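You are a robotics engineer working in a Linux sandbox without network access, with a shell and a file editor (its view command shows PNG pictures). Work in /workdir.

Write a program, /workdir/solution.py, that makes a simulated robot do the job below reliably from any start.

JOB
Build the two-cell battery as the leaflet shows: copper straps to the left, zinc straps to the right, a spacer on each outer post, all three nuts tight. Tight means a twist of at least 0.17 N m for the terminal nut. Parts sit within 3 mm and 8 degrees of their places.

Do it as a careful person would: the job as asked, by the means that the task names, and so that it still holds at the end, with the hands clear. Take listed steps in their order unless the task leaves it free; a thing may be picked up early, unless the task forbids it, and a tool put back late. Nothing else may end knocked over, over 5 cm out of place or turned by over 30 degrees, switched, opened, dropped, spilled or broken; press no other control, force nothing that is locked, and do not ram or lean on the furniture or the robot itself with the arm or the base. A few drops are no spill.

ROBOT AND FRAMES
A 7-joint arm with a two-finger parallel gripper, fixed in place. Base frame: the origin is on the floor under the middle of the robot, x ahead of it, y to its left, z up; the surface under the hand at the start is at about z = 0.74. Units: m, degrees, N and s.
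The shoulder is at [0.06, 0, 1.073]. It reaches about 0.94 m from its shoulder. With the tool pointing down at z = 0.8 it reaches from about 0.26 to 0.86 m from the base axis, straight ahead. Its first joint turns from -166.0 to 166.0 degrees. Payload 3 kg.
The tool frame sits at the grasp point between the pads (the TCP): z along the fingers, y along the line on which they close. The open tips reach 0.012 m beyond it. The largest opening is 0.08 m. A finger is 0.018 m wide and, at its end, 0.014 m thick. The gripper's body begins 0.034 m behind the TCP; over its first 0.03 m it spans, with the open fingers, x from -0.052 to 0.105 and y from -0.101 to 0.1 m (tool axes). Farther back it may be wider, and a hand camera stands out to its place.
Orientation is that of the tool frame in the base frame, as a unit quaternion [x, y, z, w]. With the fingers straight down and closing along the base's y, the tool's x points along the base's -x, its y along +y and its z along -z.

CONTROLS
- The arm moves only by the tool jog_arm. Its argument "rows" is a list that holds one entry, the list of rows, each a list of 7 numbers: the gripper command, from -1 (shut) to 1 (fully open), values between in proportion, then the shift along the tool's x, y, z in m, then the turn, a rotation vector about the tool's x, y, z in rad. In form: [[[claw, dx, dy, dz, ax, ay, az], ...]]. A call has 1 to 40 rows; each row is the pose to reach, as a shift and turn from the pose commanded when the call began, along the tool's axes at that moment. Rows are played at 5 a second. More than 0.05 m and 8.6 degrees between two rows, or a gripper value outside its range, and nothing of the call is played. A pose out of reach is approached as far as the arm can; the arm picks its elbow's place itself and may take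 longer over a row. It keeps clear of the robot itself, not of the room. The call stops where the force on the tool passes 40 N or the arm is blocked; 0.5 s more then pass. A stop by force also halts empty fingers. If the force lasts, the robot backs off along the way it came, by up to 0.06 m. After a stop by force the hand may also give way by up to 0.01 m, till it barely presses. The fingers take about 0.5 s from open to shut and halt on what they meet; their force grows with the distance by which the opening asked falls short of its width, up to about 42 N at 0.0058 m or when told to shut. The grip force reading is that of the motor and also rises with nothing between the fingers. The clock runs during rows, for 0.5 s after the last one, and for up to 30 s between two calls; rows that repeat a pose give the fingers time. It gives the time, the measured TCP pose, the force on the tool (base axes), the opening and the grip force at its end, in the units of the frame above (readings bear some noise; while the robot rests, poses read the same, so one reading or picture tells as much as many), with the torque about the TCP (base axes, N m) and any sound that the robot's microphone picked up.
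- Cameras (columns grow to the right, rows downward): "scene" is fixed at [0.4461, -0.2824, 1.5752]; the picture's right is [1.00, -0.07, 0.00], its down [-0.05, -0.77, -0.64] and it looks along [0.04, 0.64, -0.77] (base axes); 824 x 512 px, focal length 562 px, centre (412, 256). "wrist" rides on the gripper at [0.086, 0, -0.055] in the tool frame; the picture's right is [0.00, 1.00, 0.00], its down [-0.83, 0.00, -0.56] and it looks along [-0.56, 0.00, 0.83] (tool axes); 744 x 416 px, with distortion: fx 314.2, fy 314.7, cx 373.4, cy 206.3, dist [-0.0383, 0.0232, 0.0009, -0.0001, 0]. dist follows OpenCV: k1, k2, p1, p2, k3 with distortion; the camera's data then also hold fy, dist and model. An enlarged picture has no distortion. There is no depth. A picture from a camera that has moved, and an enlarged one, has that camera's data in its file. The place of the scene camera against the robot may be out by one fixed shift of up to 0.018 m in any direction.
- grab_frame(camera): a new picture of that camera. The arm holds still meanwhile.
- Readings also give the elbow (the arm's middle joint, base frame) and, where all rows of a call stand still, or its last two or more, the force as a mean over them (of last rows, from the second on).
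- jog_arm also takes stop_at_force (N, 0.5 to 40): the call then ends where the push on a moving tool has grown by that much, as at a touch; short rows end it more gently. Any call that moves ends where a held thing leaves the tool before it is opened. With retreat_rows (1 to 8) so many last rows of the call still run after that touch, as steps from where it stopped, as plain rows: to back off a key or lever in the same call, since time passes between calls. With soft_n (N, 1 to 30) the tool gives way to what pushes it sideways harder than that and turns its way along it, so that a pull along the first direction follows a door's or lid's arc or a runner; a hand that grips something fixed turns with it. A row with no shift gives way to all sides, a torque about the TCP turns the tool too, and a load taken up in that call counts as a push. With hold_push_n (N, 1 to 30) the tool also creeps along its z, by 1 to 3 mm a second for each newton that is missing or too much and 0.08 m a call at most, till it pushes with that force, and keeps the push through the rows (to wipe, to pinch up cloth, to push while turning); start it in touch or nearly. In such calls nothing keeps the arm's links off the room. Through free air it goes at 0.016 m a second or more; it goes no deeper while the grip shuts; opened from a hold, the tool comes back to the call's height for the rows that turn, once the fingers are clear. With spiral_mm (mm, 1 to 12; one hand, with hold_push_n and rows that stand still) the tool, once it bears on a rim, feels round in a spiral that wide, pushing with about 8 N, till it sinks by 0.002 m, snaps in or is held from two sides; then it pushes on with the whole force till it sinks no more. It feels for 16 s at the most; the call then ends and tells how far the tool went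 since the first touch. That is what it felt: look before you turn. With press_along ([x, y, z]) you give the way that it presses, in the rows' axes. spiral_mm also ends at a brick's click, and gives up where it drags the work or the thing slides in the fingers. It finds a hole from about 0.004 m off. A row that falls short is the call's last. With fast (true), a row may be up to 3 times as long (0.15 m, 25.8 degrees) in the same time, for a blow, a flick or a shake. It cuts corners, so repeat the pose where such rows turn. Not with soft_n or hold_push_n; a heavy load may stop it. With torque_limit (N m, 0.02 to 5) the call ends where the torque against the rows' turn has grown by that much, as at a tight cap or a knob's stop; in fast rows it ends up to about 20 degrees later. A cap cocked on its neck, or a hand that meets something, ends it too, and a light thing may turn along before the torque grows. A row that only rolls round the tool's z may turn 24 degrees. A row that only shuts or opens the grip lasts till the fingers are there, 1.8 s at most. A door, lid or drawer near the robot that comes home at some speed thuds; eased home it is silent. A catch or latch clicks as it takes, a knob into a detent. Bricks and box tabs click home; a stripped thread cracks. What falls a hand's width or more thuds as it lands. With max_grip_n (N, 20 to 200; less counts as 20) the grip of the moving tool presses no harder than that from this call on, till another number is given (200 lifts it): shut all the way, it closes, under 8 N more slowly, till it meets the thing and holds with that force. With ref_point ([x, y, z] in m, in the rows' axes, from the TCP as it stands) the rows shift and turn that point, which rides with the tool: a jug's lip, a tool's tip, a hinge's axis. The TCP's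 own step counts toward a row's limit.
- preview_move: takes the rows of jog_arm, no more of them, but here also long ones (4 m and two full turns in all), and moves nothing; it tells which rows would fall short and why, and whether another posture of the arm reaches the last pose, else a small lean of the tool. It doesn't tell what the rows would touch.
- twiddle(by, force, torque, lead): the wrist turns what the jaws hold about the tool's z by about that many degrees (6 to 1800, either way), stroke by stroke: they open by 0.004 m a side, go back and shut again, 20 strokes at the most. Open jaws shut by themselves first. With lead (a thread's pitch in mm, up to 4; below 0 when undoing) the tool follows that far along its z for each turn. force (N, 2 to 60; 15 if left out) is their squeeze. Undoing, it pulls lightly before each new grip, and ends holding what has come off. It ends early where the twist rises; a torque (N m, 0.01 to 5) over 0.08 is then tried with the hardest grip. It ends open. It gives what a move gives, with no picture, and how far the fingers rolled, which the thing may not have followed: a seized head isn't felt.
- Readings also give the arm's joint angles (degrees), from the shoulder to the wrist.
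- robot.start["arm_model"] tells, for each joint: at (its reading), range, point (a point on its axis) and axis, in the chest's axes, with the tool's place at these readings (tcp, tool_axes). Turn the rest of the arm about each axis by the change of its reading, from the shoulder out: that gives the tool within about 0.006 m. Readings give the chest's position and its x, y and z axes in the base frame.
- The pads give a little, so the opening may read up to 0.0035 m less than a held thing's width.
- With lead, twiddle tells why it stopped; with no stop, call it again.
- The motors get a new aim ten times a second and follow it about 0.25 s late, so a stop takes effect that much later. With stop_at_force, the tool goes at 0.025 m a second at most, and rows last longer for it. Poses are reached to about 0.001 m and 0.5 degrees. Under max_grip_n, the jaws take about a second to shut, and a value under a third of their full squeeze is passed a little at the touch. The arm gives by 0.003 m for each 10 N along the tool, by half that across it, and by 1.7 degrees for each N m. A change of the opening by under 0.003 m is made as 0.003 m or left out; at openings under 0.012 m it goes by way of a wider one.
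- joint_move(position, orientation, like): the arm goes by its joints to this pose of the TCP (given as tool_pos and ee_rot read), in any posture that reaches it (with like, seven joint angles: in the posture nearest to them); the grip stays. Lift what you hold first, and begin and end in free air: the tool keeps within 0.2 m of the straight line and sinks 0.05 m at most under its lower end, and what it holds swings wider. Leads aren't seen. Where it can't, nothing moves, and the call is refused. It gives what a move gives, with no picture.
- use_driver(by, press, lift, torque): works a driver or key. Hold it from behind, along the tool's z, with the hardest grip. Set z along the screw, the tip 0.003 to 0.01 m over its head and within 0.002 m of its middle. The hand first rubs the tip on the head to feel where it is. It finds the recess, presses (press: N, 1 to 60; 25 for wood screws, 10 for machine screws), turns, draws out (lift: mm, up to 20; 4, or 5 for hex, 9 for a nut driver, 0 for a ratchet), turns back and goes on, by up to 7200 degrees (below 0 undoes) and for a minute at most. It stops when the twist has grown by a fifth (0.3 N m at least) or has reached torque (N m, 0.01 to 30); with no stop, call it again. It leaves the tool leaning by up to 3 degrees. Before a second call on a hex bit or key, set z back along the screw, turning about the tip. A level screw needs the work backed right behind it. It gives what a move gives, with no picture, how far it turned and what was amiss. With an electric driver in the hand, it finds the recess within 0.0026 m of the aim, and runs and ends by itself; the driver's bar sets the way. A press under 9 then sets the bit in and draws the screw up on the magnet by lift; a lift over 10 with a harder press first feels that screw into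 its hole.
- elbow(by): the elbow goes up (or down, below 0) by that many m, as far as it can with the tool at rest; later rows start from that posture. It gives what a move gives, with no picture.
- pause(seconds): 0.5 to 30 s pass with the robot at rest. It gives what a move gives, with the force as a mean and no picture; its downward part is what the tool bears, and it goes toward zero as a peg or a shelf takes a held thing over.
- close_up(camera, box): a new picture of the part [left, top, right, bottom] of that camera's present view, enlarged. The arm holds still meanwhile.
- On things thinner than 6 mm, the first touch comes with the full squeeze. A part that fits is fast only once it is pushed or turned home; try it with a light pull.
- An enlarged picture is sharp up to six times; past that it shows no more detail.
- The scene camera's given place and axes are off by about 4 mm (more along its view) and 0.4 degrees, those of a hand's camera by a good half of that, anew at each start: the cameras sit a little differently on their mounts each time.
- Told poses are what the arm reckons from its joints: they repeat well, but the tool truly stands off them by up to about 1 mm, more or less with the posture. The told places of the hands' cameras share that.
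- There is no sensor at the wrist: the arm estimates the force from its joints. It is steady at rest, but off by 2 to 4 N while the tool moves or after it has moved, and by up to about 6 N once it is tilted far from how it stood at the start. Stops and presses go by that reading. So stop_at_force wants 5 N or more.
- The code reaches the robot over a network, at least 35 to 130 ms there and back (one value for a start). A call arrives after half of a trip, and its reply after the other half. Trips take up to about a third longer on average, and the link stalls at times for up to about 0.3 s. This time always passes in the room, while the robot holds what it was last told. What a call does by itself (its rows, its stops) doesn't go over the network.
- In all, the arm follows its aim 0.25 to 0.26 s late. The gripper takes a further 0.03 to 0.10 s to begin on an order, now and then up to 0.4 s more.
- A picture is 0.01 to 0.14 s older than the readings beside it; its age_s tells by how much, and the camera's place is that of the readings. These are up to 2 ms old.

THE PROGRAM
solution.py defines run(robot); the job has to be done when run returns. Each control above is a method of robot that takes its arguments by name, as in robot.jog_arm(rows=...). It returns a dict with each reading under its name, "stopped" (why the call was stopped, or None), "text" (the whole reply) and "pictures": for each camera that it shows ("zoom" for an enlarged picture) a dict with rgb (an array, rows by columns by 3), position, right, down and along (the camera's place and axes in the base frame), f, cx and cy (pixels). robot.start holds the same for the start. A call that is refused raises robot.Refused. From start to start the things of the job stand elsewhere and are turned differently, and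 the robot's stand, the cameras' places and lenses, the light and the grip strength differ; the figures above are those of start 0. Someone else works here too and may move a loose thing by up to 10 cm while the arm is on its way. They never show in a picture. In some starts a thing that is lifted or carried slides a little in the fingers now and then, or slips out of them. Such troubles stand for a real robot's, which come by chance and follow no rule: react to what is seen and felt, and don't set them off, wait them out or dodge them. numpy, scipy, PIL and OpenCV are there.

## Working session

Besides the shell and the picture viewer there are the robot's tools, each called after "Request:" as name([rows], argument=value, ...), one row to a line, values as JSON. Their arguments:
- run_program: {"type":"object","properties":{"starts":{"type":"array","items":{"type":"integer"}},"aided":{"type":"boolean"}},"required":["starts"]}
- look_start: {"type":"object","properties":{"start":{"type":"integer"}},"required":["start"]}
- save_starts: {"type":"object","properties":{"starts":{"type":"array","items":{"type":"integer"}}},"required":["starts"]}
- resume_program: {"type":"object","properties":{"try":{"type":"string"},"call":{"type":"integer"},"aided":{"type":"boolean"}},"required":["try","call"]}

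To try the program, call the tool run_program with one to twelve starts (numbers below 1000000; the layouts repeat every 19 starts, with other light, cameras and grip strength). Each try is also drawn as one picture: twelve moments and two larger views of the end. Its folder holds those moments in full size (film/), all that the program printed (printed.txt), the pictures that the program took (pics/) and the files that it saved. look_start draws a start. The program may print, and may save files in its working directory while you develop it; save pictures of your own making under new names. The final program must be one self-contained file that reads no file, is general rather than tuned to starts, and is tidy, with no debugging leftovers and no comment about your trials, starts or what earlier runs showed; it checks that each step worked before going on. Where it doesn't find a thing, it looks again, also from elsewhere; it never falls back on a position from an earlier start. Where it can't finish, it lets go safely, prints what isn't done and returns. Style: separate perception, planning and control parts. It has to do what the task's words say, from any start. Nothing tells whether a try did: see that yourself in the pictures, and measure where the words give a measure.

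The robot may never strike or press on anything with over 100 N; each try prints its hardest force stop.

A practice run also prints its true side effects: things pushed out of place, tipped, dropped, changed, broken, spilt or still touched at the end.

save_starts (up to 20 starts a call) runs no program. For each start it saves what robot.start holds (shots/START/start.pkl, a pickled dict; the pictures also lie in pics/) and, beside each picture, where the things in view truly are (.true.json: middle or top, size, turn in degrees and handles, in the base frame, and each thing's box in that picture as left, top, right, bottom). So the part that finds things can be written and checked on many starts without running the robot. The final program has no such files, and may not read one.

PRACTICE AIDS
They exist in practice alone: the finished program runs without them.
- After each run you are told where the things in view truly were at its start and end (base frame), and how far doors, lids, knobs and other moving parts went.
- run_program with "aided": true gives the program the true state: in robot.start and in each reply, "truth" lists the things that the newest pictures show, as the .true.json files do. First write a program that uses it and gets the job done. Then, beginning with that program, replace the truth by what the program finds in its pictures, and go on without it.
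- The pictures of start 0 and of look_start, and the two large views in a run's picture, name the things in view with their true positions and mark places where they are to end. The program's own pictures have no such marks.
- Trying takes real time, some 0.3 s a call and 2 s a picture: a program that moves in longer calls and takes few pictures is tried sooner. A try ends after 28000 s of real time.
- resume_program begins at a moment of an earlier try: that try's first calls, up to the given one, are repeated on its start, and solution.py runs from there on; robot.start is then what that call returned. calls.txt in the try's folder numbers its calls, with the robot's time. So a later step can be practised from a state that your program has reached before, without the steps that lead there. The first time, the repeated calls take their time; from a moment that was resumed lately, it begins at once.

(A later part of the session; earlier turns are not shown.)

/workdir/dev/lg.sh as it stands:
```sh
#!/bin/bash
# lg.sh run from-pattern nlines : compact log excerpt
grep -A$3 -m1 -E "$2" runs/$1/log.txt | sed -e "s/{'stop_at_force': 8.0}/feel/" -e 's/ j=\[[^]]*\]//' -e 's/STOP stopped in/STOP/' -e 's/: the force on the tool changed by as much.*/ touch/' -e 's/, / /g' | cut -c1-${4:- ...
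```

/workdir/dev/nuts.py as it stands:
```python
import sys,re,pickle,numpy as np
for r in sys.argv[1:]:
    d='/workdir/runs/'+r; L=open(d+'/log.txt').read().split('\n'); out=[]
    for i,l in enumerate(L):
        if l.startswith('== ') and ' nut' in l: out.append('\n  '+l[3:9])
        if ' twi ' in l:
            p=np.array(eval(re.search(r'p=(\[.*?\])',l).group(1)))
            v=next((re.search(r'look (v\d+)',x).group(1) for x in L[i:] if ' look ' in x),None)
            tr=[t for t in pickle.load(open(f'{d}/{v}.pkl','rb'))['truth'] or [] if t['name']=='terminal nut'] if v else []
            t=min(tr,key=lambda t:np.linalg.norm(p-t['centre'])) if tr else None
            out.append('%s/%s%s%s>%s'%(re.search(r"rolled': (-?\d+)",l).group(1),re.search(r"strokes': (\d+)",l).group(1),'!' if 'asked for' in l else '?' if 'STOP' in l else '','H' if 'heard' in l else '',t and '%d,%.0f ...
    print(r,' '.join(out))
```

```bash
cd /workdir; dev/lg.sh 014_start10 "INJECT" 60 230; cat dev/show.py | head -30
```

```text
INJECT at 0.109
!! right jar: the part slipped out of the fingers
#44 jog n=1  t=131 p=[0.1151 0.4604 0.9277] F=[0.2 0.9 -2.1] M=-0.04 g=0 w=0.0099  
#45 jog n=10 feel t=133 p=[0.1147 0.4606 0.9575] F=[-0.8 1.5 -2.2] M=-0.16 g=0 w=0.0099  
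#46 jog n=13  t=137 p=[0.107 0.3926 0.9689] F=[0.7 1.5 -0.9] M=-0.13 g=0 w=0.0801  
#47 look v014 f=311
#48 jog n=12  t=140 p=[0.1703 0.4199 0.9689] F=[-0.1 -0.2 -1.8] M=-0.13 g=0 w=0.0801  
#49 look v015 f=311
  locate rod block q0.00 s0.00 moved [0.0 0.0 0.0] rot [-0.1 -0.   0. ] lean 0.0 
  locate parts board q0.76 s0.25 moved [1.3 -0.7 -0.2] rot [-0.  0.  0.] lean 0.0 
  locate copper sleeve q0.70 s0.87 moved [0.5 -0.1 -2.5] rot [-0.  -0.1 -1.5] lean 0.2 TRUTH d=[-1.1 -0.3 -1.0] tilt 0 dyaw 0.5
  locate copper sleeve q0.71 s1.85 moved [1.5 -1.0 -1.3] rot [-0.5 -0.2 -2.5] lean 0.2 TRUTH d=[-0.2 -1.3 0.1] tilt 0 dyaw -0.8
  locate porous pot q0.00 s0.00 moved [0.0 0.0 0.0] rot [ 0.1  0.1 -0. ] lean 0.0 TRUTH d=[-1.0 -0.0 1.1] tilt 0
  locate porous pot q0.00 s0.00 moved [0.0 0.0 0.0] rot [0.  0.1 0. ] lean 0.0 TRUTH d=[-0.8 -1.0 0.5] tilt 0
  locate zinc rod q0.00 s0.00 moved [0.0 0.0 0.0] rot [ 0. -0.  0.] lean 0.0 TRUTH d=[-0.3 -0.9 0.3] tilt 0 dyaw -0.0
  locate zinc rod q0.00 s0.00 moved [0.0 0.0 0.0] rot [-0.  -0.1  0. ] lean 0.0 TRUTH d=[-0.6 -0.2 0.3] tilt 0 dyaw 0.1
  locate nut q0.00 s0.00 moved [0.0 0.0 0.0] rot [-0. -0. -0.] lean 0.0 TRUTH d=[-0.5 -0.2 0.7] tilt 0
  locate nut q0.74 s0.87 moved [-0.5 -0.1 -0.2] rot [ 0.  -0.1  0. ] lean 0.0 TRUTH d=[-1.7 -0.7 1.1] tilt 0
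  locate nut q0.78 s0.82 moved [0.6 -0.4 -0.9] rot [0. 0. 0.] lean 0.0 TRUTH d=[-0.3 -1.1 0.1] tilt 0
  locate spacer q0.00 s0.00 moved [0.0 0.0 0.0] rot [ 0. -0. -0.] lean 0.0 TRUTH d=[-1.0 -0.4 1.1] tilt 0
  locate spacer q0.00 s0.00 moved [0.0 0.0 0.0] rot [0. 0. 0.] lean 0.0 TRUTH d=[-0.8 -0.6 1.0] tilt 0
  search jar  
  search jar anyhow q0.60 s2.0 [0.161 0.568 0.769] l88 TRUTH d=[0.3 0.5 0.3] tilt 90 | q0.53 s2.0 [0.136 0.516 0.766] l90 TRUTH d=[-1.0 1.7 -3.5] tilt 90
!! right jar: there is none that the hand can get at
#50 jog n=1  t=160 p=[0.1701 0.4199 0.969] F=[0.1 -0.9 -1.5] M=-0.15 g=0 w=0.0801  
#51 jog n=10 feel t=163 p=[0.1683 0.4208 0.9988] F=[1.3 1.1 -2.9] M=-0.32 g=0 w=0.0801  
#52 jog n=18  t=167 p=[0.1598 0.4094 0.9797] F=[1.3 1.2 0.5] M=-0.02 g=0 w=0.0801  
#53 look v016 f=311
#54 jog n=16  t=171 p=[0.1803 0.4097 0.9795] F=[0.0 -1.3 -0.3] M=-0.11 g=0 w=0.0801  
#55 look v017 f=311
  locate rod block q0.00 s0.00 moved [0.0 0.0 0.0] rot [-0.1 -0.   0. ] lean 0.0 
  locate parts board q0.75 s0.70 moved [1.2 -0.4 -0.5] rot [-0.   0.1 -0.1] lean 0.0 
  locate copper sleeve q0.67 s1.27 moved [0.2 0.8 -1.0] rot [0.  0.  0.2] lean 0.2 TRUTH d=[-0.9 0.5 -2.0] tilt 0 dyaw 0.6
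  locate copper sleeve q0.71 s1.88 moved [0.3 -0.0 -0.3] rot [-0.  -0.1 -0.4] lean 0.3 TRUTH d=[0.0 -1.3 -0.1] tilt 0 dyaw -1.2
  locate porous pot q0.00 s0.00 moved [0.0 0.0 0.0] rot [ 0.1  0.1 -0. ] lean 0.0 TRUTH d=[-1.0 -0.0 1.1] tilt 0
  locate porous pot q0.00 s0.00 moved [0.0 0.0 0.0] rot [0.  0.1 0. ] lean 0.0 TRUTH d=[-0.8 -1.0 0.5] tilt 0
  locate zinc rod q0.00 s0.00 moved [0.0 0.0 0.0] rot [ 0. -0.  0.] lean 0.0 TRUTH d=[-0.3 -0.9 0.3] tilt 0 dyaw -0.0
  locate zinc rod q0.00 s0.00 moved [0.0 0.0 0.0] rot [-0.  -0.1  0. ] lean 0.0 TRUTH d=[-0.6 -0.2 0.3] tilt 0 dyaw 0.1
  locate nut q0.77 s0.87 moved [0.8 -0.3 -0.6] rot [-0.  0. -0.] lean 0.0 TRUTH d=[0.3 -0.5 0.1] tilt 0
  locate nut q0.72 s0.86 moved [-0.1 0.6 0.2] rot [-0.  0.  0.] lean 0.0 TRUTH d=[-1.8 -0.1 1.3] tilt 0
  locate nut q0.73 s1.70 moved [-0.4 0.2 0.4] rot [ 0. -0.  0.] lean 0.0 TRUTH d=[-0.7 -0.9 0.4] tilt 0
  locate spacer q0.66 s0.98 moved [0.2 0.2 0.0] rot [-0. -0. -0.] lean 0.0 TRUTH d=[-0.8 -0.2 1.1] tilt 0
  locate spacer q0.00 s0.00 moved [0.0 0.0 0.0] rot [0. 0. 0.] lean 0.0 TRUTH d=[-0.8 -0.6 1.0] tilt 0
  locate jar q0.57 s1.92 moved [-0.0 0.0 -0.0] rot [ 0.3  0.  -0. ] lean 88.5 TRUTH d=[0.2 0.5 0.2] tilt 90
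!! right jar: there is none that the hand can get at
#56 jog n=1  t=177 p=[0.1806 0.4101 0.9794] F=[-0.5 0.8 0.2] M=-0.15 g=0 w=0.0801  
#57 jog n=10 feel t=180 p=[0.1736 0.4166 1.0079] F=[0.6 -1.4 -2.2] M=0.02 g=0 w=0.0801  
#58 jog n=17  t=184 p=[0.1696 0.3995 0.9794] F=[-0.1 0.8 0.4] M=-0.21 g=0 w=0.0801  
#59 look v018 f=311
#60 jog n=16  t=188 p=[0.1897 0.3988 0.9797] F=[1.0 -0.5 -1.0] M=-0.03 g=0 w=0.0801  
#61 look v019 f=311
  locate rod block q0.00 s0.00 moved [0.0 0.0 0.0] rot [-0.1 -0.   0. ] lean 0.0 
  locate parts board q0.81 s0.78 moved [0.0 -0.4 -0.4] rot [-0. -0. -0.] lean 0.0 
  locate copper sleeve q0.66 s1.28 moved [0.0 0.3 0.0] rot [ 0.  -0.  -0.1] lean 0.2 TRUTH d=[-0.9 0.8 -2.0] tilt 0 dyaw 0.5
  locate copper sleeve q0.70 s1.85 moved [-0.2 0.0 0.0] rot [-0.   0.1 -0. ] lean 0.2 TRUTH d=[-0.2 -1.2 -0.1] tilt 0 dyaw -1.2
  locate porous pot q0.00 s0.00 moved [0.0 0.0 0.0] rot [ 0.1  0.1 -0. ] lean 0.0 TRUTH d=[-1.0 -0.0 1.1] tilt 0
  locate porous pot q0.00 s0.00 moved [0.0 0.0 0.0] rot [0.  0.1 0. ] lean 0.0 TRUTH d=[-0.8 -1.0 0.5] tilt 0
  locate zinc rod q0.00 s0.00 moved [0.0 0.0 0.0] rot [ 0. -0.  0.] lean 0.0 TRUTH d=[-0.3 -0.9 0.3] tilt 0 dyaw -0.0
  locate zinc rod q0.00 s0.00 moved [0.0 0.0 0.0] rot [-0.  -0.1  0. ] lean 0.0 TRUTH d=[-0.6 -0.2 0.3] tilt 0 dyaw 0.1
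  locate nut q0.79 s0.87 moved [0.1 -0.6 -0.5] rot [ 0. -0.  0.] lean 0.0 TRUTH d=[0.4 -1.1 -0.4] tilt 0
  locate nut q0.72 s0.86 moved [-0.0 -0.5 0.1] rot [-0.  0.  0.] lean 0.0 TRUTH d=[-1.8 -0.6 1.4] tilt 0
# show.py run view... : pictures with the fits drawn in
import sys; sys.path.insert(0,'/workdir/dev')
from tools import *
d='/workdir/runs/'+sys.argv[1]; ims=[]
for n in sys.argv[2:]:
    plain=n.endswith('p'); n='v%03d'%int(n.rstrip('p')); v=rv(d,n)
    ims.append(overlay(v,[] if plain else [(f['shape'],f['pose'],f['others']) for f in fits_of(d,n)]))
sheet(ims)
```

View /workdir/runs/014_start10/film.png

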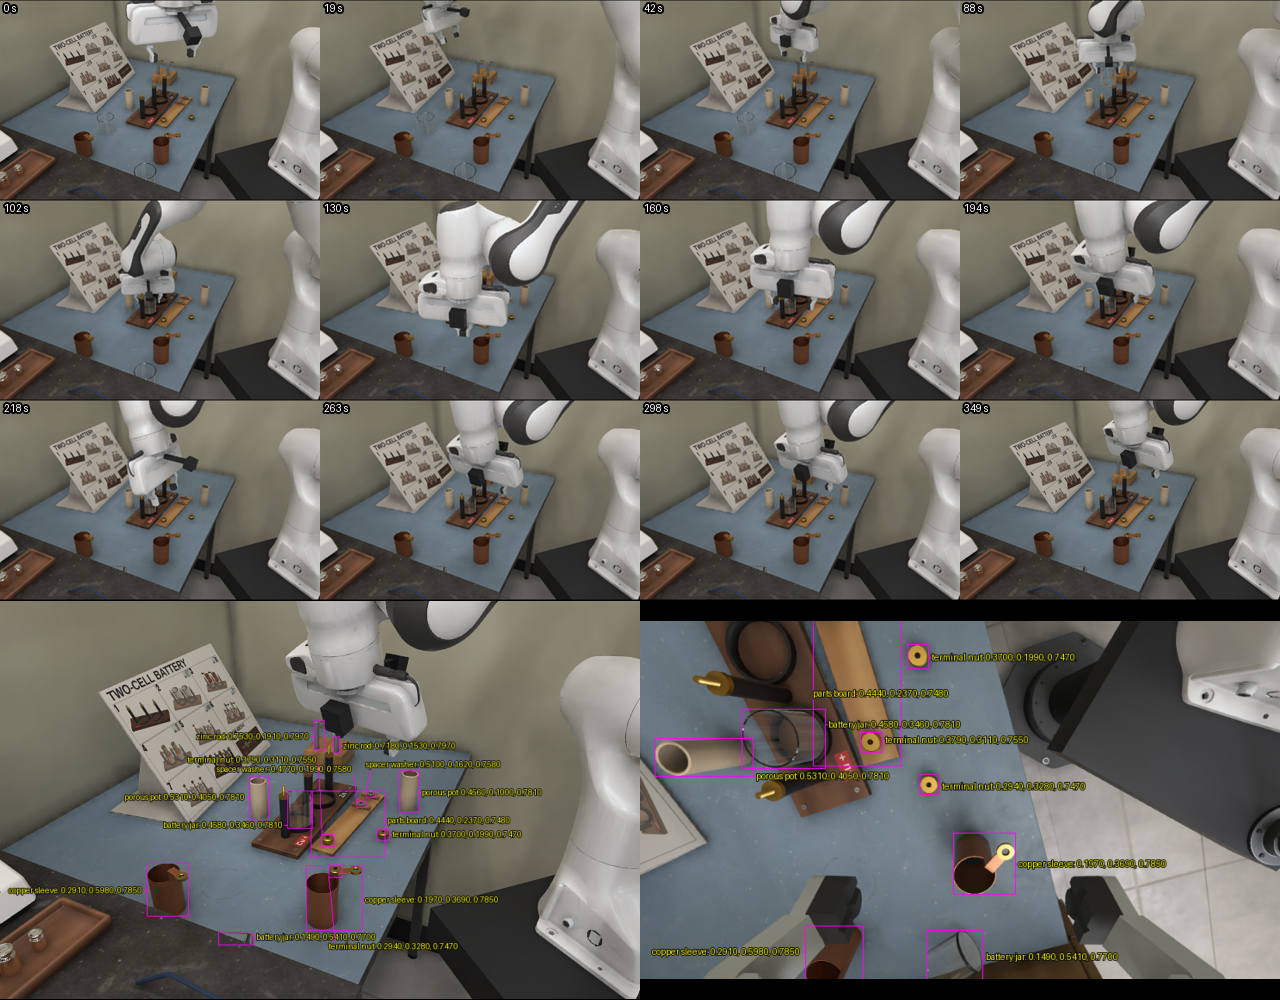

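```bash
cd /workdir; for r in 2 3 4 6 8; do echo "--- $r"; grep -E "^== |INJECT|^!!|WRENCH|hold_push|search .*anyhow|SITS" runs/014_start$r/log.txt | sed -e 's/\[real.*//' -e 's/ j=\[[^]]*\]//' | awk '/SITS/{next} {print}' | cut -c1-165 | uniq | head -48; done
```

```text
--- 2
== left jar direct cost 2.4 depth 0.0180 off 0.0060 tilt 0/0 roll 43/-50 r 0.32 at [0.277 0.224 0.74 ]  
== right jar direct cost 2.6 depth 0.0180 off 0.0030 tilt 0/0 roll 76/140 r 0.49 at [0.192 0.472 0.739]  
INJECT at 0.134
!! right jar: the part slipped out of the fingers
  search jar anyhow q0.55 s2.0 [0.114 0.359 0.77 ] l89 TRUTH d=[0.7 -0.0 0.9] tilt 90
== right jar STAGE cost 9.0 depth 0.0510 off 0.0020 tilt 15/0 roll -23/51 r 0.38 at [0.114 0.359 0.77 ]  
== right jar STAGE cost 11.1 depth 0.0150 off 0.0012 tilt 51/38 roll 48/38 r 0.63 at [ 0.647 -0.073  0.766]  
== right jar direct cost 2.6 depth 0.0180 off 0.0030 tilt 0/0 roll 38/140 r 0.60 at [ 0.653 -0.079  0.74 ]  
== left copper sleeve direct cost 1.4 depth 0.0130 off 0.0000 tilt 0/0 roll -8/-66 r 0.44 at [0.278 0.386 0.741]  
!! left copper sleeve: the copper sleeve is not where it should be
  search copper sleeve anyhow 
== left copper sleeve direct cost 1.4 depth 0.0130 off 0.0000 tilt 0/0 roll -12/-66 r 0.38 at [0.241 0.335 0.739]  
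== right copper sleeve direct cost 1.4 depth 0.0130 off 0.0000 tilt 0/0 roll -52/-56 r 0.69 at [0.421 0.589 0.74 ]  
INJECT at 0.087
!! right copper sleeve: the part slipped out of the fingers
== right copper sleeve direct cost 1.4 depth 0.0130 off 0.0000 tilt 0/0 roll -55/-56 r 0.69 at [0.42  0.587 0.741]  
!! right copper sleeve: the part does not go down
== right copper sleeve direct cost 1.3 depth 0.0130 off 0.0000 tilt 0/0 roll 39/-56 r 0.46 at [0.244 0.417 0.74 ]  
!! right copper sleeve: the part does not go down
== right copper sleeve direct cost 1.3 depth 0.0130 off 0.0000 tilt 0/0 roll 39/-56 r 0.46 at [0.243 0.419 0.74 ]  
!! right copper sleeve: the part does not go down
== right copper sleeve direct cost 1.3 depth 0.0130 off 0.0000 tilt 0/0 roll 39/-56 r 0.46 at [0.244 0.418 0.741]  
!! right copper sleeve: the part does not go down
== right copper sleeve direct cost 1.3 depth 0.0130 off 0.0000 tilt 0/0 roll 39/-56 r 0.46 at [0.243 0.417 0.741]  
!! right copper sleeve: the part does not go down
== right copper sleeve direct cost 1.3 depth 0.0130 off 0.0000 tilt 0/0 roll 38/-56 r 0.46 at [0.244 0.418 0.741]  
!! right copper sleeve: the part does not go down
== right copper sleeve direct cost 1.3 depth 0.0130 off 0.0000 tilt 0/0 roll 39/-56 r 0.46 at [0.243 0.419 0.741]  
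!! right copper sleeve: the part does not go down
== right copper sleeve direct cost 1.3 depth 0.0130 off 0.0000 tilt 0/0 roll 38/-56 r 0.46 at [0.244 0.418 0.741]  
!! right copper sleeve: the part does not go down
== right copper sleeve direct cost 1.3 depth 0.0130 off 0.0000 tilt 0/0 roll 39/-56 r 0.46 at [0.243 0.418 0.741]  
!! right copper sleeve: the part does not go down
== right copper sleeve direct cost 1.3 depth 0.0130 off 0.0000 tilt 0/0 roll 39/-56 r 0.46 at [0.245 0.418 0.74 ]  
!! right copper sleeve: the part does not go down
== right copper sleeve direct cost 1.3 depth 0.0130 off 0.0000 tilt 0/0 roll 39/-56 r 0.46 at [0.243 0.418 0.74 ]  
!! right copper sleeve: the part does not go down
!! Stopped: the right copper sleeve did not work out
!! Not done: right copper sleeve, left porous pot, right porous pot, left spacer, right spacer, left zinc rod, right zinc rod, left nut, middle nut, right nut
--- 3
== left jar direct cost 1.8 depth 0.0180 off 0.0000 tilt 0/0 roll 42/59 r 0.53 at [0.166 0.515 0.74 ]  
== right jar direct cost 1.8 depth 0.0180 off 0.0000 tilt 0/0 roll 51/69 r 0.47 at [0.228 0.441 0.74 ]  
== left copper sleeve direct cost 1.4 depth 0.0130 off 0.0000 tilt 0/0 roll 38/-76 r 0.71 at [0.604 0.456 0.74 ]  
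!! left copper sleeve: the copper sleeve is not where it should be
== left copper sleeve direct cost 1.4 depth 0.0130 off 0.0000 tilt 0/0 roll 25/-76 r 0.72 at [0.56  0.524 0.74 ]  
INJECT at 0.078
!! left copper sleeve: the part slipped out of the fingers
== left copper sleeve direct cost 1.4 depth 0.0130 off 0.0000 tilt 0/0 roll 25/-76 r 0.72 at [0.561 0.523 0.741]  
== right copper sleeve direct cost 1.5 depth 0.0130 off 0.0000 tilt 0/0 roll -65/-66 r 0.73 at [0.388 0.65  0.74 ]  
INJECT at 0.135
!! right copper sleeve: the part slipped out of the fingers
== right copper sleeve direct cost 1.5 depth 0.0130 off 0.0000 tilt 0/0 roll -65/-66 r 0.73 at [0.389 0.651 0.74 ]  
== left porous pot direct cost 1.7 depth 0.0105 off 0.0000 tilt 0/0 roll 40/74 r 0.50 at [0.563 0.048 0.74 ]  
== right porous pot direct cost 2.2 depth 0.0080 off 0.0000 tilt 0/0 roll 51/99 r 0.73 at [0.729 0.3   0.74 ]  
INJECT at 0.136
!! right porous pot: the part slipped out of the fingers
== right porous pot direct cost 2.2 depth 0.0080 off 0.0000 tilt 0/0 roll 51/99 r 0.73 at [0.727 0.302 0.741]  
== left spacer direct cost 1.6 depth 0.0035 off 0.0000 tilt 0/0 roll 56/39 r 0.45 at [0.434 0.249 0.757]  
== right spacer direct cost 1.6 depth 0.0035 off 0.0000 tilt 0/0 roll 2/44 r 0.46 at [0.47  0.214 0.757]  
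INJECT at 0.078
!! right spacer: the part slipped out of the fingers
== right spacer direct cost 1.6 depth 0.0035 off 0.0000 tilt 0/0 roll 2/44 r 0.46 at [0.469 0.214 0.757]  
== left zinc rod direct cost 0.2 depth 0.0180 off 0.0000 tilt 0/0 roll 95/89 r 0.59 at [0.611 0.205 0.746]  
== right zinc rod direct cost 0.2 depth 0.0180 off 0.0000 tilt 0/0 roll 96/99 r 0.54 at [0.564 0.182 0.746]  
== left nut direct cost 0.5 depth 0.0105 off 0.0030 tilt 0/0 roll 41/84 r 0.62 at [0.328 0.554 0.74 ]  
  WRENCH -0.01
  WRENCH 0.08
  WRENCH 0.13
  WRENCH 0.14
== left nut direct cost 0.7 depth 0.0105 off 0.0000 tilt 0/0 roll 129/39 r 0.58 at [0.424 0.451 0.85 ]  
  WRENCH 0.07
  WRENCH 0.04
  WRENCH 0.16
  WRENCH 0.09
  WRENCH 0.31
== middle nut direct cost 0.5 depth 0.0105 off 0.0030 tilt 0/0 roll 50/94 r 0.38 at [0.277 0.304 0.74 ]  
== right nut direct cost 1.5 depth 0.0116 off 0.0003 tilt 10/10 roll -1/104 r 0.49 at [0.403 0.355 0.741]  
!! The battery is built and its three nuts are tight.
--- 4
== left jar direct cost 1.9 depth 0.0180 off 0.0000 tilt 0/0 roll 50/-61 r 0.58 at [0.259 0.549 0.741]  
INJECT at 0.135
!! left jar: the part slipped out of the fingers
== left jar direct cost 1.9 depth 0.0180 off 0.0000 tilt 0/0 roll 50/-61 r 0.58 at [0.258 0.549 0.74 ]  
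== right jar direct cost 1.8 depth 0.0180 off 0.0000 tilt 0/0 roll 39/67 r 0.77 at [0.544 0.601 0.74 ]  
== left copper sleeve direct cost 1.6 depth 0.0130 off 0.0000 tilt 0/0 roll 53/-61 r 0.76 at [0.305 0.724 0.74 ]  
INJECT at 0.135
!! left copper sleeve: the part slipped out of the fingers
== left copper sleeve direct cost 1.6 depth 0.0130 off 0.0000 tilt 0/0 roll 55/-61 r 0.76 at [0.304 0.722 0.741]  
== right copper sleeve direct cost 1.8 depth 0.0116 off 0.0003 tilt 10/10 roll 4/-68 r 0.80 at [0.449 0.701 0.74 ]  
== left porous pot direct cost 1.7 depth 0.0105 off 0.0000 tilt 0/0 roll 48/74 r 0.53 at [0.577 0.112 0.741]  
INJECT at 0.105
!! left porous pot: the part slipped out of the fingers
== left porous pot direct cost 1.7 depth 0.0105 off 0.0000 tilt 0/0 roll 48/74 r 0.53 at [0.575 0.113 0.742]  
== right porous pot direct cost 3.7 depth 0.0091 off 0.0003 tilt 10/10 roll -15/128 r 0.83 at [0.777 0.419 0.74 ]  
INJECT at 0.136
!! right porous pot: the part slipped out of the fingers
== right porous pot direct cost 3.6 depth 0.0091 off 0.0003 tilt 10/10 roll -15/128 r 0.83 at [0.777 0.419 0.741]  
== left spacer direct cost 0.9 depth 0.0055 off 0.0000 tilt 0/0 roll 14/40 r 0.56 at [0.538 0.29  0.757]  
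INJECT at 0.125
!! left spacer: the part slipped out of the fingers
== left spacer direct cost 0.9 depth 0.0055 off 0.0000 tilt 0/0 roll 49/40 r 0.57 at [0.574 0.255 0.758]  
== right spacer direct cost 1.6 depth 0.0035 off 0.0000 tilt 0/0 roll 44/42 r 0.56 at [0.541 0.291 0.758]  
== left zinc rod direct cost 0.2 depth 0.0180 off 0.0000 tilt 0/0 roll 99/89 r 0.75 at [0.719 0.35  0.745]  
== right zinc rod direct cost 0.2 depth 0.0180 off 0.0000 tilt 0/0 roll 100/97 r 0.69 at [0.677 0.319 0.745]  
INJECT at 0.05
!! right zinc rod: the part slipped out of the fingers
== right zinc rod direct cost 0.2 depth 0.0180 off 0.0000 tilt 0/0 roll 100/97 r 0.70 at [0.678 0.319 0.745]  
== left nut direct cost 0.6 depth 0.0130 off 0.0000 tilt 0/0 roll -8/40 r 0.59 at [0.404 0.476 0.741]  
  WRENCH 0.17
  WRENCH 0.04
  WRENCH 0.16
  WRENCH 0.13
== left nut direct cost 0.7 depth 0.0105 off 0.0000 tilt 0/0 roll 85/40 r 0.68 at [0.493 0.522 0.85 ]  
  WRENCH 0.23
== middle nut direct cost 0.5 depth 0.0105 off 0.0030 tilt 0/0 roll 35/94 r 0.49 at [0.48  0.261 0.74 ]  
INJECT at 0.134
!! middle nut: the part slipped out of the fingers
== middle nut direct cost 0.5 depth 0.0105 off 0.0030 tilt 0/0 roll 77/94 r 0.59 at [0.358 0.514 0.739]  
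== right nut direct cost 1.5 depth 0.0091 off 0.0003 tilt 11/10 roll 102/57 r 0.53 at [0.511 0.291 0.744]  
== right nut direct cost 1.3 depth 0.0080 off 0.0030 tilt 0/0 roll -74/102 r 0.53 at [0.508 0.291 0.745]  
!! right nut: the part is not where it was gripped
== right nut direct cost 1.1 depth 0.0080 off 0.0030 tilt 0/0 roll 41/102 r 0.54 at [0.297 0.487 0.737]  
!! right nut: the part is not where it was gripped
== right nut direct cost 1.1 depth 0.0080 off 0.0030 tilt 0/0 roll 41/102 r 0.54 at [0.298 0.486 0.737]  
!! right nut: the part is not where it was gripped
== right nut direct cost 1.1 depth 0.0080 off 0.0030 tilt 0/0 roll 41/102 r 0.54 at [0.297 0.487 0.737]  
!! right nut: the part is not where it was gripped
--- 6
== left jar direct cost 1.8 depth 0.0180 off 0.0000 tilt 0/0 roll 42/64 r 0.48 at [0.158 0.474 0.74 ]  
== right jar direct cost 1.8 depth 0.0180 off 0.0000 tilt 0/0 roll 51/75 r 0.39 at [0.198 0.366 0.74 ]  
== left copper sleeve direct cost 1.4 depth 0.0130 off 0.0000 tilt 0/0 roll 34/-71 r 0.53 at [0.361 0.442 0.74 ]  
== right copper sleeve direct cost 2.1 depth 0.0116 off 0.0003 tilt 10/10 roll 73/-90 r 0.61 at [0.215 0.591 0.741]  
== left porous pot direct cost 2.2 depth 0.0080 off 0.0000 tilt 0/0 roll 43/94 r 0.57 at [0.633 0.023 0.741]  
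INJECT at 0.105
!! left porous pot: the part slipped out of the fingers
  search porous pot anyhow q0.85 s1.7 [0.65  0.01  0.759] l89 TRUTH d=[-0.9 0.6 2.6] tilt 90 | q0.82 s2.0 [ 0.714 -0.041  0.76 ] l91 TRUTH d=[-1.0 0.6 3.0] tilt 90
== left porous pot direct cost 2.2 depth 0.0080 off 0.0000 tilt 0/0 roll 125/94 r 0.66 at [0.66  0.279 0.74 ]  
== right porous pot STAGE cost 6.8 depth 0.0390 off 0.0020 tilt 1/0 roll -36/43 r 0.63 at [0.65  0.01  0.759]  
INJECT at 0.109
!! right porous pot: the part slipped out of the fingers
  search porous pot anyhow q0.89 s1.7 [0.645 0.007 0.76 ] l92 TRUTH d=[-0.2 -0.2 2.0] tilt 90 | q0.83 s1.8 [ 0.711 -0.041  0.758] l89 TRUTH d=[-0.2 -0.2 1.6] tilt 90
== right porous pot STAGE cost 6.9 depth 0.0510 off 0.0020 tilt 2/0 roll -35/44 r 0.62 at [0.645 0.007 0.76 ]  
== right porous pot STAGE cost 15.4 depth 0.0332 off 0.0074 tilt 46/45 roll 49/48 r 0.58 at [ 0.597 -0.018  0.756]  
== right porous pot direct cost 1.7 depth 0.0105 off 0.0000 tilt 0/0 roll 47/105 r 0.54 at [ 0.601 -0.021  0.74 ]  
== left spacer direct cost 1.6 depth 0.0035 off 0.0000 tilt 0/0 roll 75/44 r 0.48 at [0.527 0.127 0.758]  
== right spacer direct cost 1.9 depth 0.0055 off 0.0000 tilt 0/0 roll 24/50 r 0.47 at [0.496 0.167 0.757]  
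INJECT at 0.15
!! right spacer: the part slipped out of the fingers
!! right spacer: there is none that the hand can get at
!! Stopped: the right spacer did not work out
!! Not done: right spacer, left zinc rod, right zinc rod, left nut, middle nut, right nut
--- 8
== left jar direct cost 1.8 depth 0.0180 off 0.0000 tilt 0/0 roll 44/64 r 0.50 at [0.177 0.488 0.741]  
== right jar direct cost 1.8 depth 0.0180 off 0.0000 tilt 0/0 roll 37/74 r 0.47 at [0.521 0.065 0.739]  
!! right jar: the jar is not where it should be
== right jar direct cost 1.9 depth 0.0180 off 0.0000 tilt 0/0 roll 146/74 r 0.52 at [0.582 0.032 0.741]  
== left copper sleeve direct cost 1.5 depth 0.0130 off 0.0000 tilt 0/0 roll -68/-71 r 0.53 at [0.328 0.461 0.74 ]  
== right copper sleeve direct cost 1.6 depth 0.0130 off 0.0000 tilt 0/0 roll -91/-46 r 0.67 at [0.334 0.613 0.741]  
INJECT at 0.169
!! right copper sleeve: the part slipped out of the fingers
== right copper sleeve direct cost 1.5 depth 0.0130 off 0.0000 tilt 1/0 roll -86/-46 r 0.64 at [0.381 0.554 0.742]  
== left porous pot direct cost 1.7 depth 0.0105 off 0.0000 tilt 0/0 roll 42/79 r 0.60 at [0.659 0.036 0.741]  
INJECT at 0.17
!! left porous pot: the part slipped out of the fingers
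== left porous pot direct cost 1.7 depth 0.0105 off 0.0000 tilt 0/0 roll 49/79 r 0.57 at [0.623 0.11  0.741]  
== right porous pot direct cost 1.7 depth 0.0105 off 0.0000 tilt 0/0 roll 11/89 r 0.67 at [0.619 0.372 0.741]  
== left spacer direct cost 0.9 depth 0.0055 off 0.0000 tilt 0/0 roll 5/44 r 0.52 at [0.529 0.215 0.759]  
!! left spacer: the part slipped out of the fingers
== left spacer direct cost 1.6 depth 0.0035 off 0.0000 tilt 0/0 roll 71/44 r 0.53 at [0.561 0.176 0.758]  
== right spacer direct cost 1.6 depth 0.0035 off 0.0000 tilt 0/0 roll 5/48 r 0.52 at [0.529 0.215 0.757]  
INJECT at 0.046
!! right spacer: the part slipped out of the fingers
== right spacer direct cost 1.6 depth 0.0035 off 0.0000 tilt 0/0 roll 5/48 r 0.52 at [0.528 0.215 0.757]  
== left zinc rod direct cost 0.2 depth 0.0180 off 0.0000 tilt 0/0 roll 77/94 r 0.70 at [0.711 0.245 0.745]  
== right zinc rod direct cost 0.2 depth 0.0180 off 0.0000 tilt 0/0 roll 78/104 r 0.75 at [0.762 0.252 0.745]  
== left nut direct cost 0.5 depth 0.0130 off 0.0030 tilt 0/0 roll 45/89 r 0.40 at [0.422 0.168 0.741]  
INJECT at 0.248
!! left nut: the part slipped out of the fingers
== left nut direct cost 0.5 depth 0.0105 off 0.0030 tilt 0/0 roll 46/89 r 0.42 at [0.409 0.228 0.74 ]  
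  WRENCH -0.02
  WRENCH 0.03
  WRENCH 0.09
  WRENCH 0.10
== left nut direct cost 0.7 depth 0.0105 off 0.0000 tilt 0/0 roll 134/44 r 0.58 at [0.459 0.416 0.85 ]  
  WRENCH 0.05
  WRENCH 0.06
  WRENCH 0.07
  WRENCH 0.11
  WRENCH 0.09
== left nut direct cost 0.7 depth 0.0105 off 0.0000 tilt 0/0 roll 134/44 r 0.58 at [0.459 0.416 0.85 ]  
  WRENCH 0.10
  WRENCH 0.11
  WRENCH 0.14
  WRENCH 0.10
  WRENCH 0.15
== left nut direct cost 0.9 depth 0.0130 off 0.0030 tilt 0/0 roll 44/89 r 0.58 at [0.459 0.416 0.851]  
  WRENCH 0.11
  WRENCH 0.17
  WRENCH 0.11
  WRENCH 0.17
```

```bash
cd /workdir; n=$(grep -n " twi " runs/014_start3/log.txt | head -1 | cut -d: -f1); sed -n "$n,+75p" runs/014_start3/log.txt | sed -e "s/{'stop_at_force': 8.0}/feel/" -e 's/j=\[.*, \(-\?[0-9]*\)\]/j7=\1/' -e 's/, / /g' | cut -c1-190; python dev/nuts.py 014_start3 014_start4 014_start8
```

```text
#262 twi n=0 {'by': 1800.0 'force': 15.0 'torque': 0.15 'lead': 1.0} t=676 p=[0.4229 0.4508 0.87] F=[-0.6 -1.4 -1.2] M=0.04 g=0 w=0.0355 j7=119  {'fingers rolled': 1160.0 'strokes': 7}
#263 jog n=1  t=677 p=[0.4229 0.4508 0.87] F=[-0.5 -1.5 -1.1] M=0.04 g=0 w=0.0324 j7=119  
#264 jog n=10 feel t=680 p=[0.4233 0.4509 0.9001] F=[-1.3 0.0 -0.2] M=0.07 g=0 w=0.0324 j7=119  
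#265 jog n=18  t=684 p=[0.4227 0.4514 0.9008] F=[-0.9 -0.7 -0.4] M=0.07 g=0 w=0.0324 j7=13  
#266 jog n=18  t=688 p=[0.4234 0.451 0.9004] F=[-1.2 -1.5 1.1] M=-0.04 g=0 w=0.0324 j7=-100  
#267 jog n=1  t=689 p=[0.4235 0.4509 0.9] F=[-2.3 -0.3 0.9] M=0.11 g=0 w=0.0324 j7=-102  
#268 look v065 f=1303
  locate nut q0.82 s0.85 moved [-0.0 0.2 0.2] rot [-0. -0. -0.] lean 0.1 TRUTH d=[0.8 -0.6 0.2] tilt 0
#269 jog n=7  t=692 p=[0.4234 0.4503 0.9002] F=[-0.6 -1.2 -1.0] M=0.19 g=0 w=0.0324 j7=-125  
#270 jog n=9 feel t=694 p=[0.4229 0.4499 0.8695] F=[-0.8 -1.3 -0.6] M=0.23 g=0 w=0.0324 j7=-125  
#271 twi n=0 {'by': 1800.0 'force': 15.0 'torque': 0.15 'lead': 1.0} t=761 p=[0.4232 0.4511 0.8669] F=[0.0 -0.8 -0.4] M=0.12 g=0 w=0.0351 j7=-57 STOP the twist at the wrist rose to the torqu
#272 jog n=1  t=762 p=[0.4232 0.4511 0.8669] F=[0.1 -0.7 -0.5] M=0.11 g=0 w=0.0320 j7=-57  
#273 jog n=10 feel t=765 p=[0.423 0.4512 0.8966] F=[-0.3 -1.9 -1.3] M=0.06 g=0 w=0.0320 j7=-57  
#274 jog n=13  t=768 p=[0.4227 0.4507 0.8971] F=[-1.7 -2.1 -1.4] M=0.31 g=0 w=0.0320 j7=-121  
#275 look v066 f=1299
  locate nut q0.83 s0.85 moved [-0.1 0.2 0.4] rot [ 0.  0. -0.] lean 0.0 TRUTH d=[0.6 -0.3 0.3] tilt 0
#276 jog n=4  t=770 p=[0.4233 0.4506 0.8969] F=[-1.0 -2.4 1.1] M=0.12 g=0 w=0.0320 j7=-117  
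#277 jog n=9 feel t=772 p=[0.4227 0.45 0.867] F=[-0.8 -1.0 0.4] M=0.13 g=0 w=0.0320 j7=-117  
#278 jog n=1 {'max_grip_n': 200.0} t=773 p=[0.4226 0.4513 0.8671] F=[-0.8 2.8 1.4] M=0.21 g=23 w=0.0222 j7=-117  
#279 jog n=4  t=775 p=[0.4225 0.4514 0.8671] F=[0.3 1.5 0.1] M=0.37 g=24 w=0.0222 j7=-115  
#280 jog n=4  t=776 p=[0.4222 0.4515 0.8671] F=[-2.5 -1.0 1.2] M=0.49 g=24 w=0.0222 j7=-112  
#281 jog n=4  t=778 p=[0.4224 0.4515 0.8671] F=[-1.9 0.6 0.3] M=0.23 g=24 w=0.0222 j7=-109  
#282 jog n=4  t=779 p=[0.4225 0.4515 0.8671] F=[-3.3 1.3 -0.4] M=0.33 g=24 w=0.0222 j7=-106  
#283 jog n=4  t=780 p=[0.4224 0.4515 0.8671] F=[-0.1 2.5 0.2] M=0.30 g=24 w=0.0222 j7=-103  
#284 jog n=4  t=782 p=[0.4225 0.4515 0.8671] F=[-1.8 1.9 0.1] M=0.26 g=24 w=0.0218 j7=-100  
#285 jog n=4  t=783 p=[0.4227 0.4514 0.8671] F=[-1.1 1.6 -1.1] M=0.33 g=24 w=0.0218 j7=-98  
#286 jog n=4  t=785 p=[0.4228 0.4514 0.8672] F=[-0.3 2.4 -0.1] M=0.32 g=24 w=0.0218 j7=-95  
#287 jog n=4  t=786 p=[0.4229 0.4514 0.8672] F=[1.4 2.8 0.0] M=0.46 g=24 w=0.0218 j7=-92  
#288 jog n=4  t=788 p=[0.4233 0.451 0.8673] F=[-0.4 3.6 0.7] M=0.27 g=24 w=0.0218 j7=-89  
#289 jog n=4  t=789 p=[0.4232 0.451 0.8673] F=[1.6 3.5 0.9] M=0.31 g=24 w=0.0218 j7=-86  
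#290 jog n=4  t=790 p=[0.4232 0.4509 0.8673] F=[1.3 3.5 0.1] M=0.17 g=24 w=0.0218 j7=-83  
#291 jog n=4  t=792 p=[0.4233 0.4508 0.8673] F=[1.0 3.5 -0.3] M=0.28 g=24 w=0.0218 j7=-81  
#292 jog n=4  t=793 p=[0.4233 0.4507 0.8673] F=[1.5 3.2 0.1] M=0.42 g=24 w=0.0218 j7=-78  
#293 jog n=4  t=795 p=[0.4233 0.4507 0.8674] F=[1.7 2.5 -0.3] M=0.34 g=24 w=0.0218 j7=-75  
#294 jog n=4  t=796 p=[0.4234 0.4505 0.8675] F=[2.4 2.4 1.0] M=0.36 g=25 w=0.0218 j7=-72  
#295 jog n=4  t=798 p=[0.4233 0.4506 0.8676] F=[3.0 2.8 0.1] M=0.21 g=24 w=0.0222 j7=-69  
#296 jog n=4  t=799 p=[0.4233 0.4506 0.8676] F=[1.4 2.5 2.7] M=0.28 g=24 w=0.0222 j7=-67  
#297 jog n=4  t=800 p=[0.4233 0.4505 0.8677] F=[2.5 2.5 0.5] M=0.27 g=24 w=0.0222 j7=-64  
#298 jog n=4  t=802 p=[0.4233 0.4506 0.8677] F=[3.5 -0.3 -0.2] M=0.14 g=24 w=0.0222 j7=-61  
#299 jog n=4  t=803 p=[0.4232 0.4505 0.8677] F=[1.5 2.8 -1.0] M=0.34 g=24 w=0.0222 j7=-58  
#300 jog n=4  t=805 p=[0.4232 0.4505 0.8678] F=[1.7 -0.9 -0.1] M=0.29 g=24 w=0.0222 j7=-55  
#301 jog n=4  t=806 p=[0.4232 0.4505 0.8678] F=[-0.4 -0.3 -0.1] M=0.28 g=24 w=0.0218 j7=-52  
#302 jog n=4  t=807 p=[0.4232 0.4505 0.8678] F=[-0.1 0.1 -0.4] M=0.38 g=24 w=0.0218 j7=-50  
#303 jog n=4  t=809 p=[0.4231 0.4505 0.8678] F=[-1.1 -0.1 0.7] M=0.12 g=24 w=0.0218 j7=-47  
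#304 jog n=4  t=810 p=[0.4234 0.4506 0.8679] F=[-0.9 -1.3 0.5] M=0.26 g=24 w=0.0218 j7=-45  
#305 jog n=4  t=812 p=[0.4233 0.4505 0.8678] F=[-1.2 -0.5 0.9] M=0.27 g=24 w=0.0218 j7=-42  
#306 jog n=4  t=813 p=[0.4233 0.4505 0.8678] F=[-0.9 -0.9 0.3] M=0.22 g=24 w=0.0218 j7=-39  
#307 jog n=4  t=814 p=[0.4233 0.4506 0.8678] F=[-2.8 -3.3 1.7] M=0.20 g=24 w=0.0218 j7=-36  
#308 jog n=4  t=816 p=[0.4233 0.4506 0.8678] F=[-1.4 -0.9 0.6] M=0.16 g=24 w=0.0218 j7=-34  
#309 jog n=1  t=817 p=[0.4233 0.4506 0.8678] F=[-1.7 -1.2 -0.4] M=0.17 g=0 w=0.0328 j7=-34  
  WRENCH -0.01
#310 jog n=10 feel t=820 p=[0.423 0.4502 0.898] F=[-1.7 -1.6 -0.2] M=0.18 g=0 w=0.0328 j7=-33  
#311 jog n=16  t=823 p=[0.4231 0.4502 0.8975] F=[-0.9 0.0 -0.3] M=0.17 g=0 w=0.0328 j7=-113  
#312 look v067 f=1302
  locate nut q0.82 s0.85 moved [0.4 -0.2 -0.5] rot [ 0.  0. -0.] lean 0.0 TRUTH d=[1.1 -0.5 0.3] tilt 0
#313 jog n=4  t=825 p=[0.4232 0.4503 0.8975] F=[-0.7 -0.4 -0.4] M=0.02 g=0 w=0.0328 j7=-119  
#314 jog n=10 feel t=828 p=[0.4231 0.4502 0.8669] F=[-1.5 -1.6 0.5] M=0.28 g=0 w=0.0328 j7=-118  
#315 twi n=0 {'by': 1800.0 'force': 15.0 'torque': 0.15 'lead': 1.0} t=839 p=[0.4235 0.4512 0.8671] F=[-0.4 -0.8 -0.6] M=0.37 g=0 w=0.0351 j7=-115 STOP the twist at the wrist rose to the tor
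#316 jog n=1  t=839 p=[0.4235 0.4512 0.8671] F=[-0.5 -0.8 -0.7] M=0.36 g=0 w=0.0320 j7=-115  
#317 jog n=10 feel t=842 p=[0.4234 0.4509 0.8972] F=[-0.7 -1.2 -0.5] M=0.12 g=0 w=0.0320 j7=-116  
#318 jog n=1  t=843 p=[0.4234 0.451 0.8974] F=[-0.7 -1.6 -0.3] M=0.02 g=0 w=0.0320 j7=-118  
#319 look v068 f=1302
  locate nut q0.84 s0.85 moved [-0.1 -0.1 0.2] rot [ 0. -0. -0.] lean 0.0 TRUTH d=[0.9 -0.6 0.3] tilt 0
#320 jog n=1  t=844 p=[0.4233 0.4499 0.8973] F=[-1.2 -2.3 0.5] M=0.24 g=0 w=0.0320 j7=-119  
#321 jog n=9 feel t=847 p=[0.4233 0.4501 0.8675] F=[-0.8 -2.3 -1.0] M=0.21 g=0 w=0.0320 j7=-118  
#322 jog n=1 {'max_grip_n': 200.0} t=848 p=[0.4234 0.4513 0.8678] F=[-0.6 0.8 -0.5] M=0.39 g=24 w=0.0218 j7=-117  
#323 jog n=4  t=849 p=[0.4229 0.4513 0.8678] F=[0.6 2.3 0.7] M=0.45 g=24 w=0.0218 j7=-115  
#324 jog n=4  t=850 p=[0.4225 0.4512 0.8678] F=[-0.2 1.6 0.2] M=0.42 g=25 w=0.0218 j7=-112  
#325 jog n=4  t=852 p=[0.4225 0.4512 0.8677] F=[0.2 1.5 0.8] M=0.21 g=24 w=0.0222 j7=-109  
#326 jog n=4  t=853 p=[0.4225 0.4513 0.8677] F=[1.7 1.2 0.9] M=0.42 g=24 w=0.0222 j7=-106  
#327 jog n=4  t=855 p=[0.4225 0.4514 0.8677] F=[1.5 2.5 0.8] M=0.21 g=24 w=0.0222 j7=-104  
#328 jog n=4  t=856 p=[0.4226 0.4513 0.8677] F=[-0.1 1.4 0.1] M=0.37 g=24 w=0.0222 j7=-101  
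#329 jog n=4  t=858 p=[0.4227 0.4514 0.8677] F=[-3.6 -0.3 0.6] M=0.57 g=24 w=0.0222 j7=-98  
#330 jog n=4  t=859 p=[0.4227 0.4514 0.8677] F=[-1.3 1.3 1.2] M=0.40 g=24 w=0.0222 j7=-95  
#331 jog n=4  t=860 p=[0.4229 0.4513 0.8677] F=[-1.1 1.0 -0.3] M=0.39 g=24 w=0.0218 j7=-93  
#332 jog n=4  t=862 p=[0.423 0.4512 0.8678] F=[0.2 2.9 0.1] M=0.21 g=25 w=0.0218 j7=-90  
014_start3 
  left n 1160/7>853,-83 1009/8!>850,-11 2/2!>850,-22 2/2!>850,-26 2/2!>850,-29 
  left n 2/2!>850,-32 2/2!>850,-32 17/2!>850,-34 17/2!>850,-35 0/2!>850,-37 
  middle 
  right 
014_start4 
  left n 1150/7>853,-28 1024/8!>850,35 2/2!>850,26 2/2!>850,18 2/2!>850,14 
  left n 17/2!>850,10 
  middle 
  middle 
  right  
  right  
  right  
  right  
  right  
  right  
  right  
  right  
  right  
  right  
  right  
  right 
014_start8 
  left n 
  left n 1160/7>853,109 1023/8!>850,179 2/2!>850,175 2/2!>850,173 2/2!>850,170 
  left n 2/2!>850,169 16/2!>850,168 31/2!>850,166 17/2!>850,165 36/2!>850,164 
  left n 37/2!>850,164 106/3!>850,163 53/2!>850,162 64/3!>850,161 36/2!>850,161 
  left n 79/3!>850,160 263/9?>850,160 85/3!>850,159 2/2!>850,159 2/2!>850,159 
  left n 0/2!>850,158 1/2!>850,158 266/5!>850,158 189/4!>850,158 
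  middle 
  middle 
  middle 
  middle 
  middle
```

```bash
cd /workdir; for r in 2 3 4 6 8 10; do echo "start $r: $(grep -E "max_grip_n" runs/014_start$r/log.txt | sed -E "s/.*'max_grip_n': ([0-9]+).* g=([0-9]+) w=([0-9.]+).*/\1:\2/" | sort | uniq -c | tr -s ' ' | tr '\n' ' ')"; done; grep " twi " runs/014_start8/log.txt | sed -e 's/.*t=//' -e 's/F=\[[^]]*\]//' -e 's/j=\[.*, \(-\?[0-9]*\)\]/j7=\1/' | cut -c1-260 | tail -9; grep WRENCH runs/014_start8/log.txt | tr '\n' ' '
```

```text
start 2:  12 22:19  2 22:20  2 22:21  2 22:22 
start 3:  1 200:23  8 200:24  9 22:24  6 60:24  2 60:25 
start 4:  5 200:35  5 22:20  5 22:21  19 60:35  1 60:36 
start 6:  2 22:21  7 22:22  1 22:23  2 60:22 
start 8:  22 200:21  1 200:22  1 22:20  6 22:21  1 22:22  8 60:21  1 60:22 
start 10:  2 22:21 
1879 p=[0.4581, 0.4158, 0.8671]  M=0.09 g=0 w=0.0350 j7=-41 STOP the twist at the wrist rose to the torque asked for {'fingers rolled': 79.0, 'strokes': 3}
1991 p=[0.4574, 0.4143, 0.869]  M=-0.02 g=21 w=0.0220 j7=120 STOP the arm has no room for the strokes {'fingers rolled': 263.0, 'strokes': 9}
2080 p=[0.4581, 0.4153, 0.8667]  M=0.01 g=0 w=0.0350 j7=-56 STOP the twist at the wrist rose to the torque asked for {'fingers rolled': 85.0, 'strokes': 3}
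2156 p=[0.4582, 0.416, 0.8675]  M=0.19 g=0 w=0.0350 j7=-136 STOP the twist at the wrist rose to the torque asked for {'fingers rolled': 2.0, 'strokes': 2}
2229 p=[0.4586, 0.416, 0.8675]  M=0.04 g=0 w=0.0353 j7=-134 STOP the twist at the wrist rose to the torque asked for {'fingers rolled': 2.0, 'strokes': 2}
2314 p=[0.4585, 0.4159, 0.8669]  M=0.10 g=0 w=0.0350 j7=-136 STOP the twist at the wrist rose to the torque asked for {'fingers rolled': 0.0, 'strokes': 2}
2387 p=[0.4584, 0.4158, 0.8669]  M=0.13 g=0 w=0.0350 j7=-135 STOP the twist at the wrist rose to the torque asked for {'fingers rolled': 1.0, 'strokes': 2}
2484 p=[0.4585, 0.4169, 0.8681]  M=0.07 g=0 w=0.0350 j7=-44 STOP the twist at the wrist rose to the torque asked for {'fingers rolled': 266.0, 'strokes': 5}
2573 p=[0.4581, 0.4157, 0.8665]  M=-0.01 g=0 w=0.0350 j7=-1 STOP the twist at the wrist rose to the torque asked for {'fingers rolled': 189.0, 'strokes': 4}
  WRENCH -0.02   WRENCH 0.03   WRENCH 0.09   WRENCH 0.10   WRENCH 0.05   WRENCH 0.06   WRENCH 0.07   WRENCH 0.11   WRENCH 0.09   WRENCH 0.10   WRENCH 0.11   WRENCH 0.14   WRENCH 0.10   WRENCH 0.15   WRENCH 0.11   WRENCH 0.17   WRENCH 0.11   WRENCH 0.17   WRENCH 0.04   WRENCH 0.13   WRENCH 0.05   WRENCH 0.07   WRENCH 0.24 
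```

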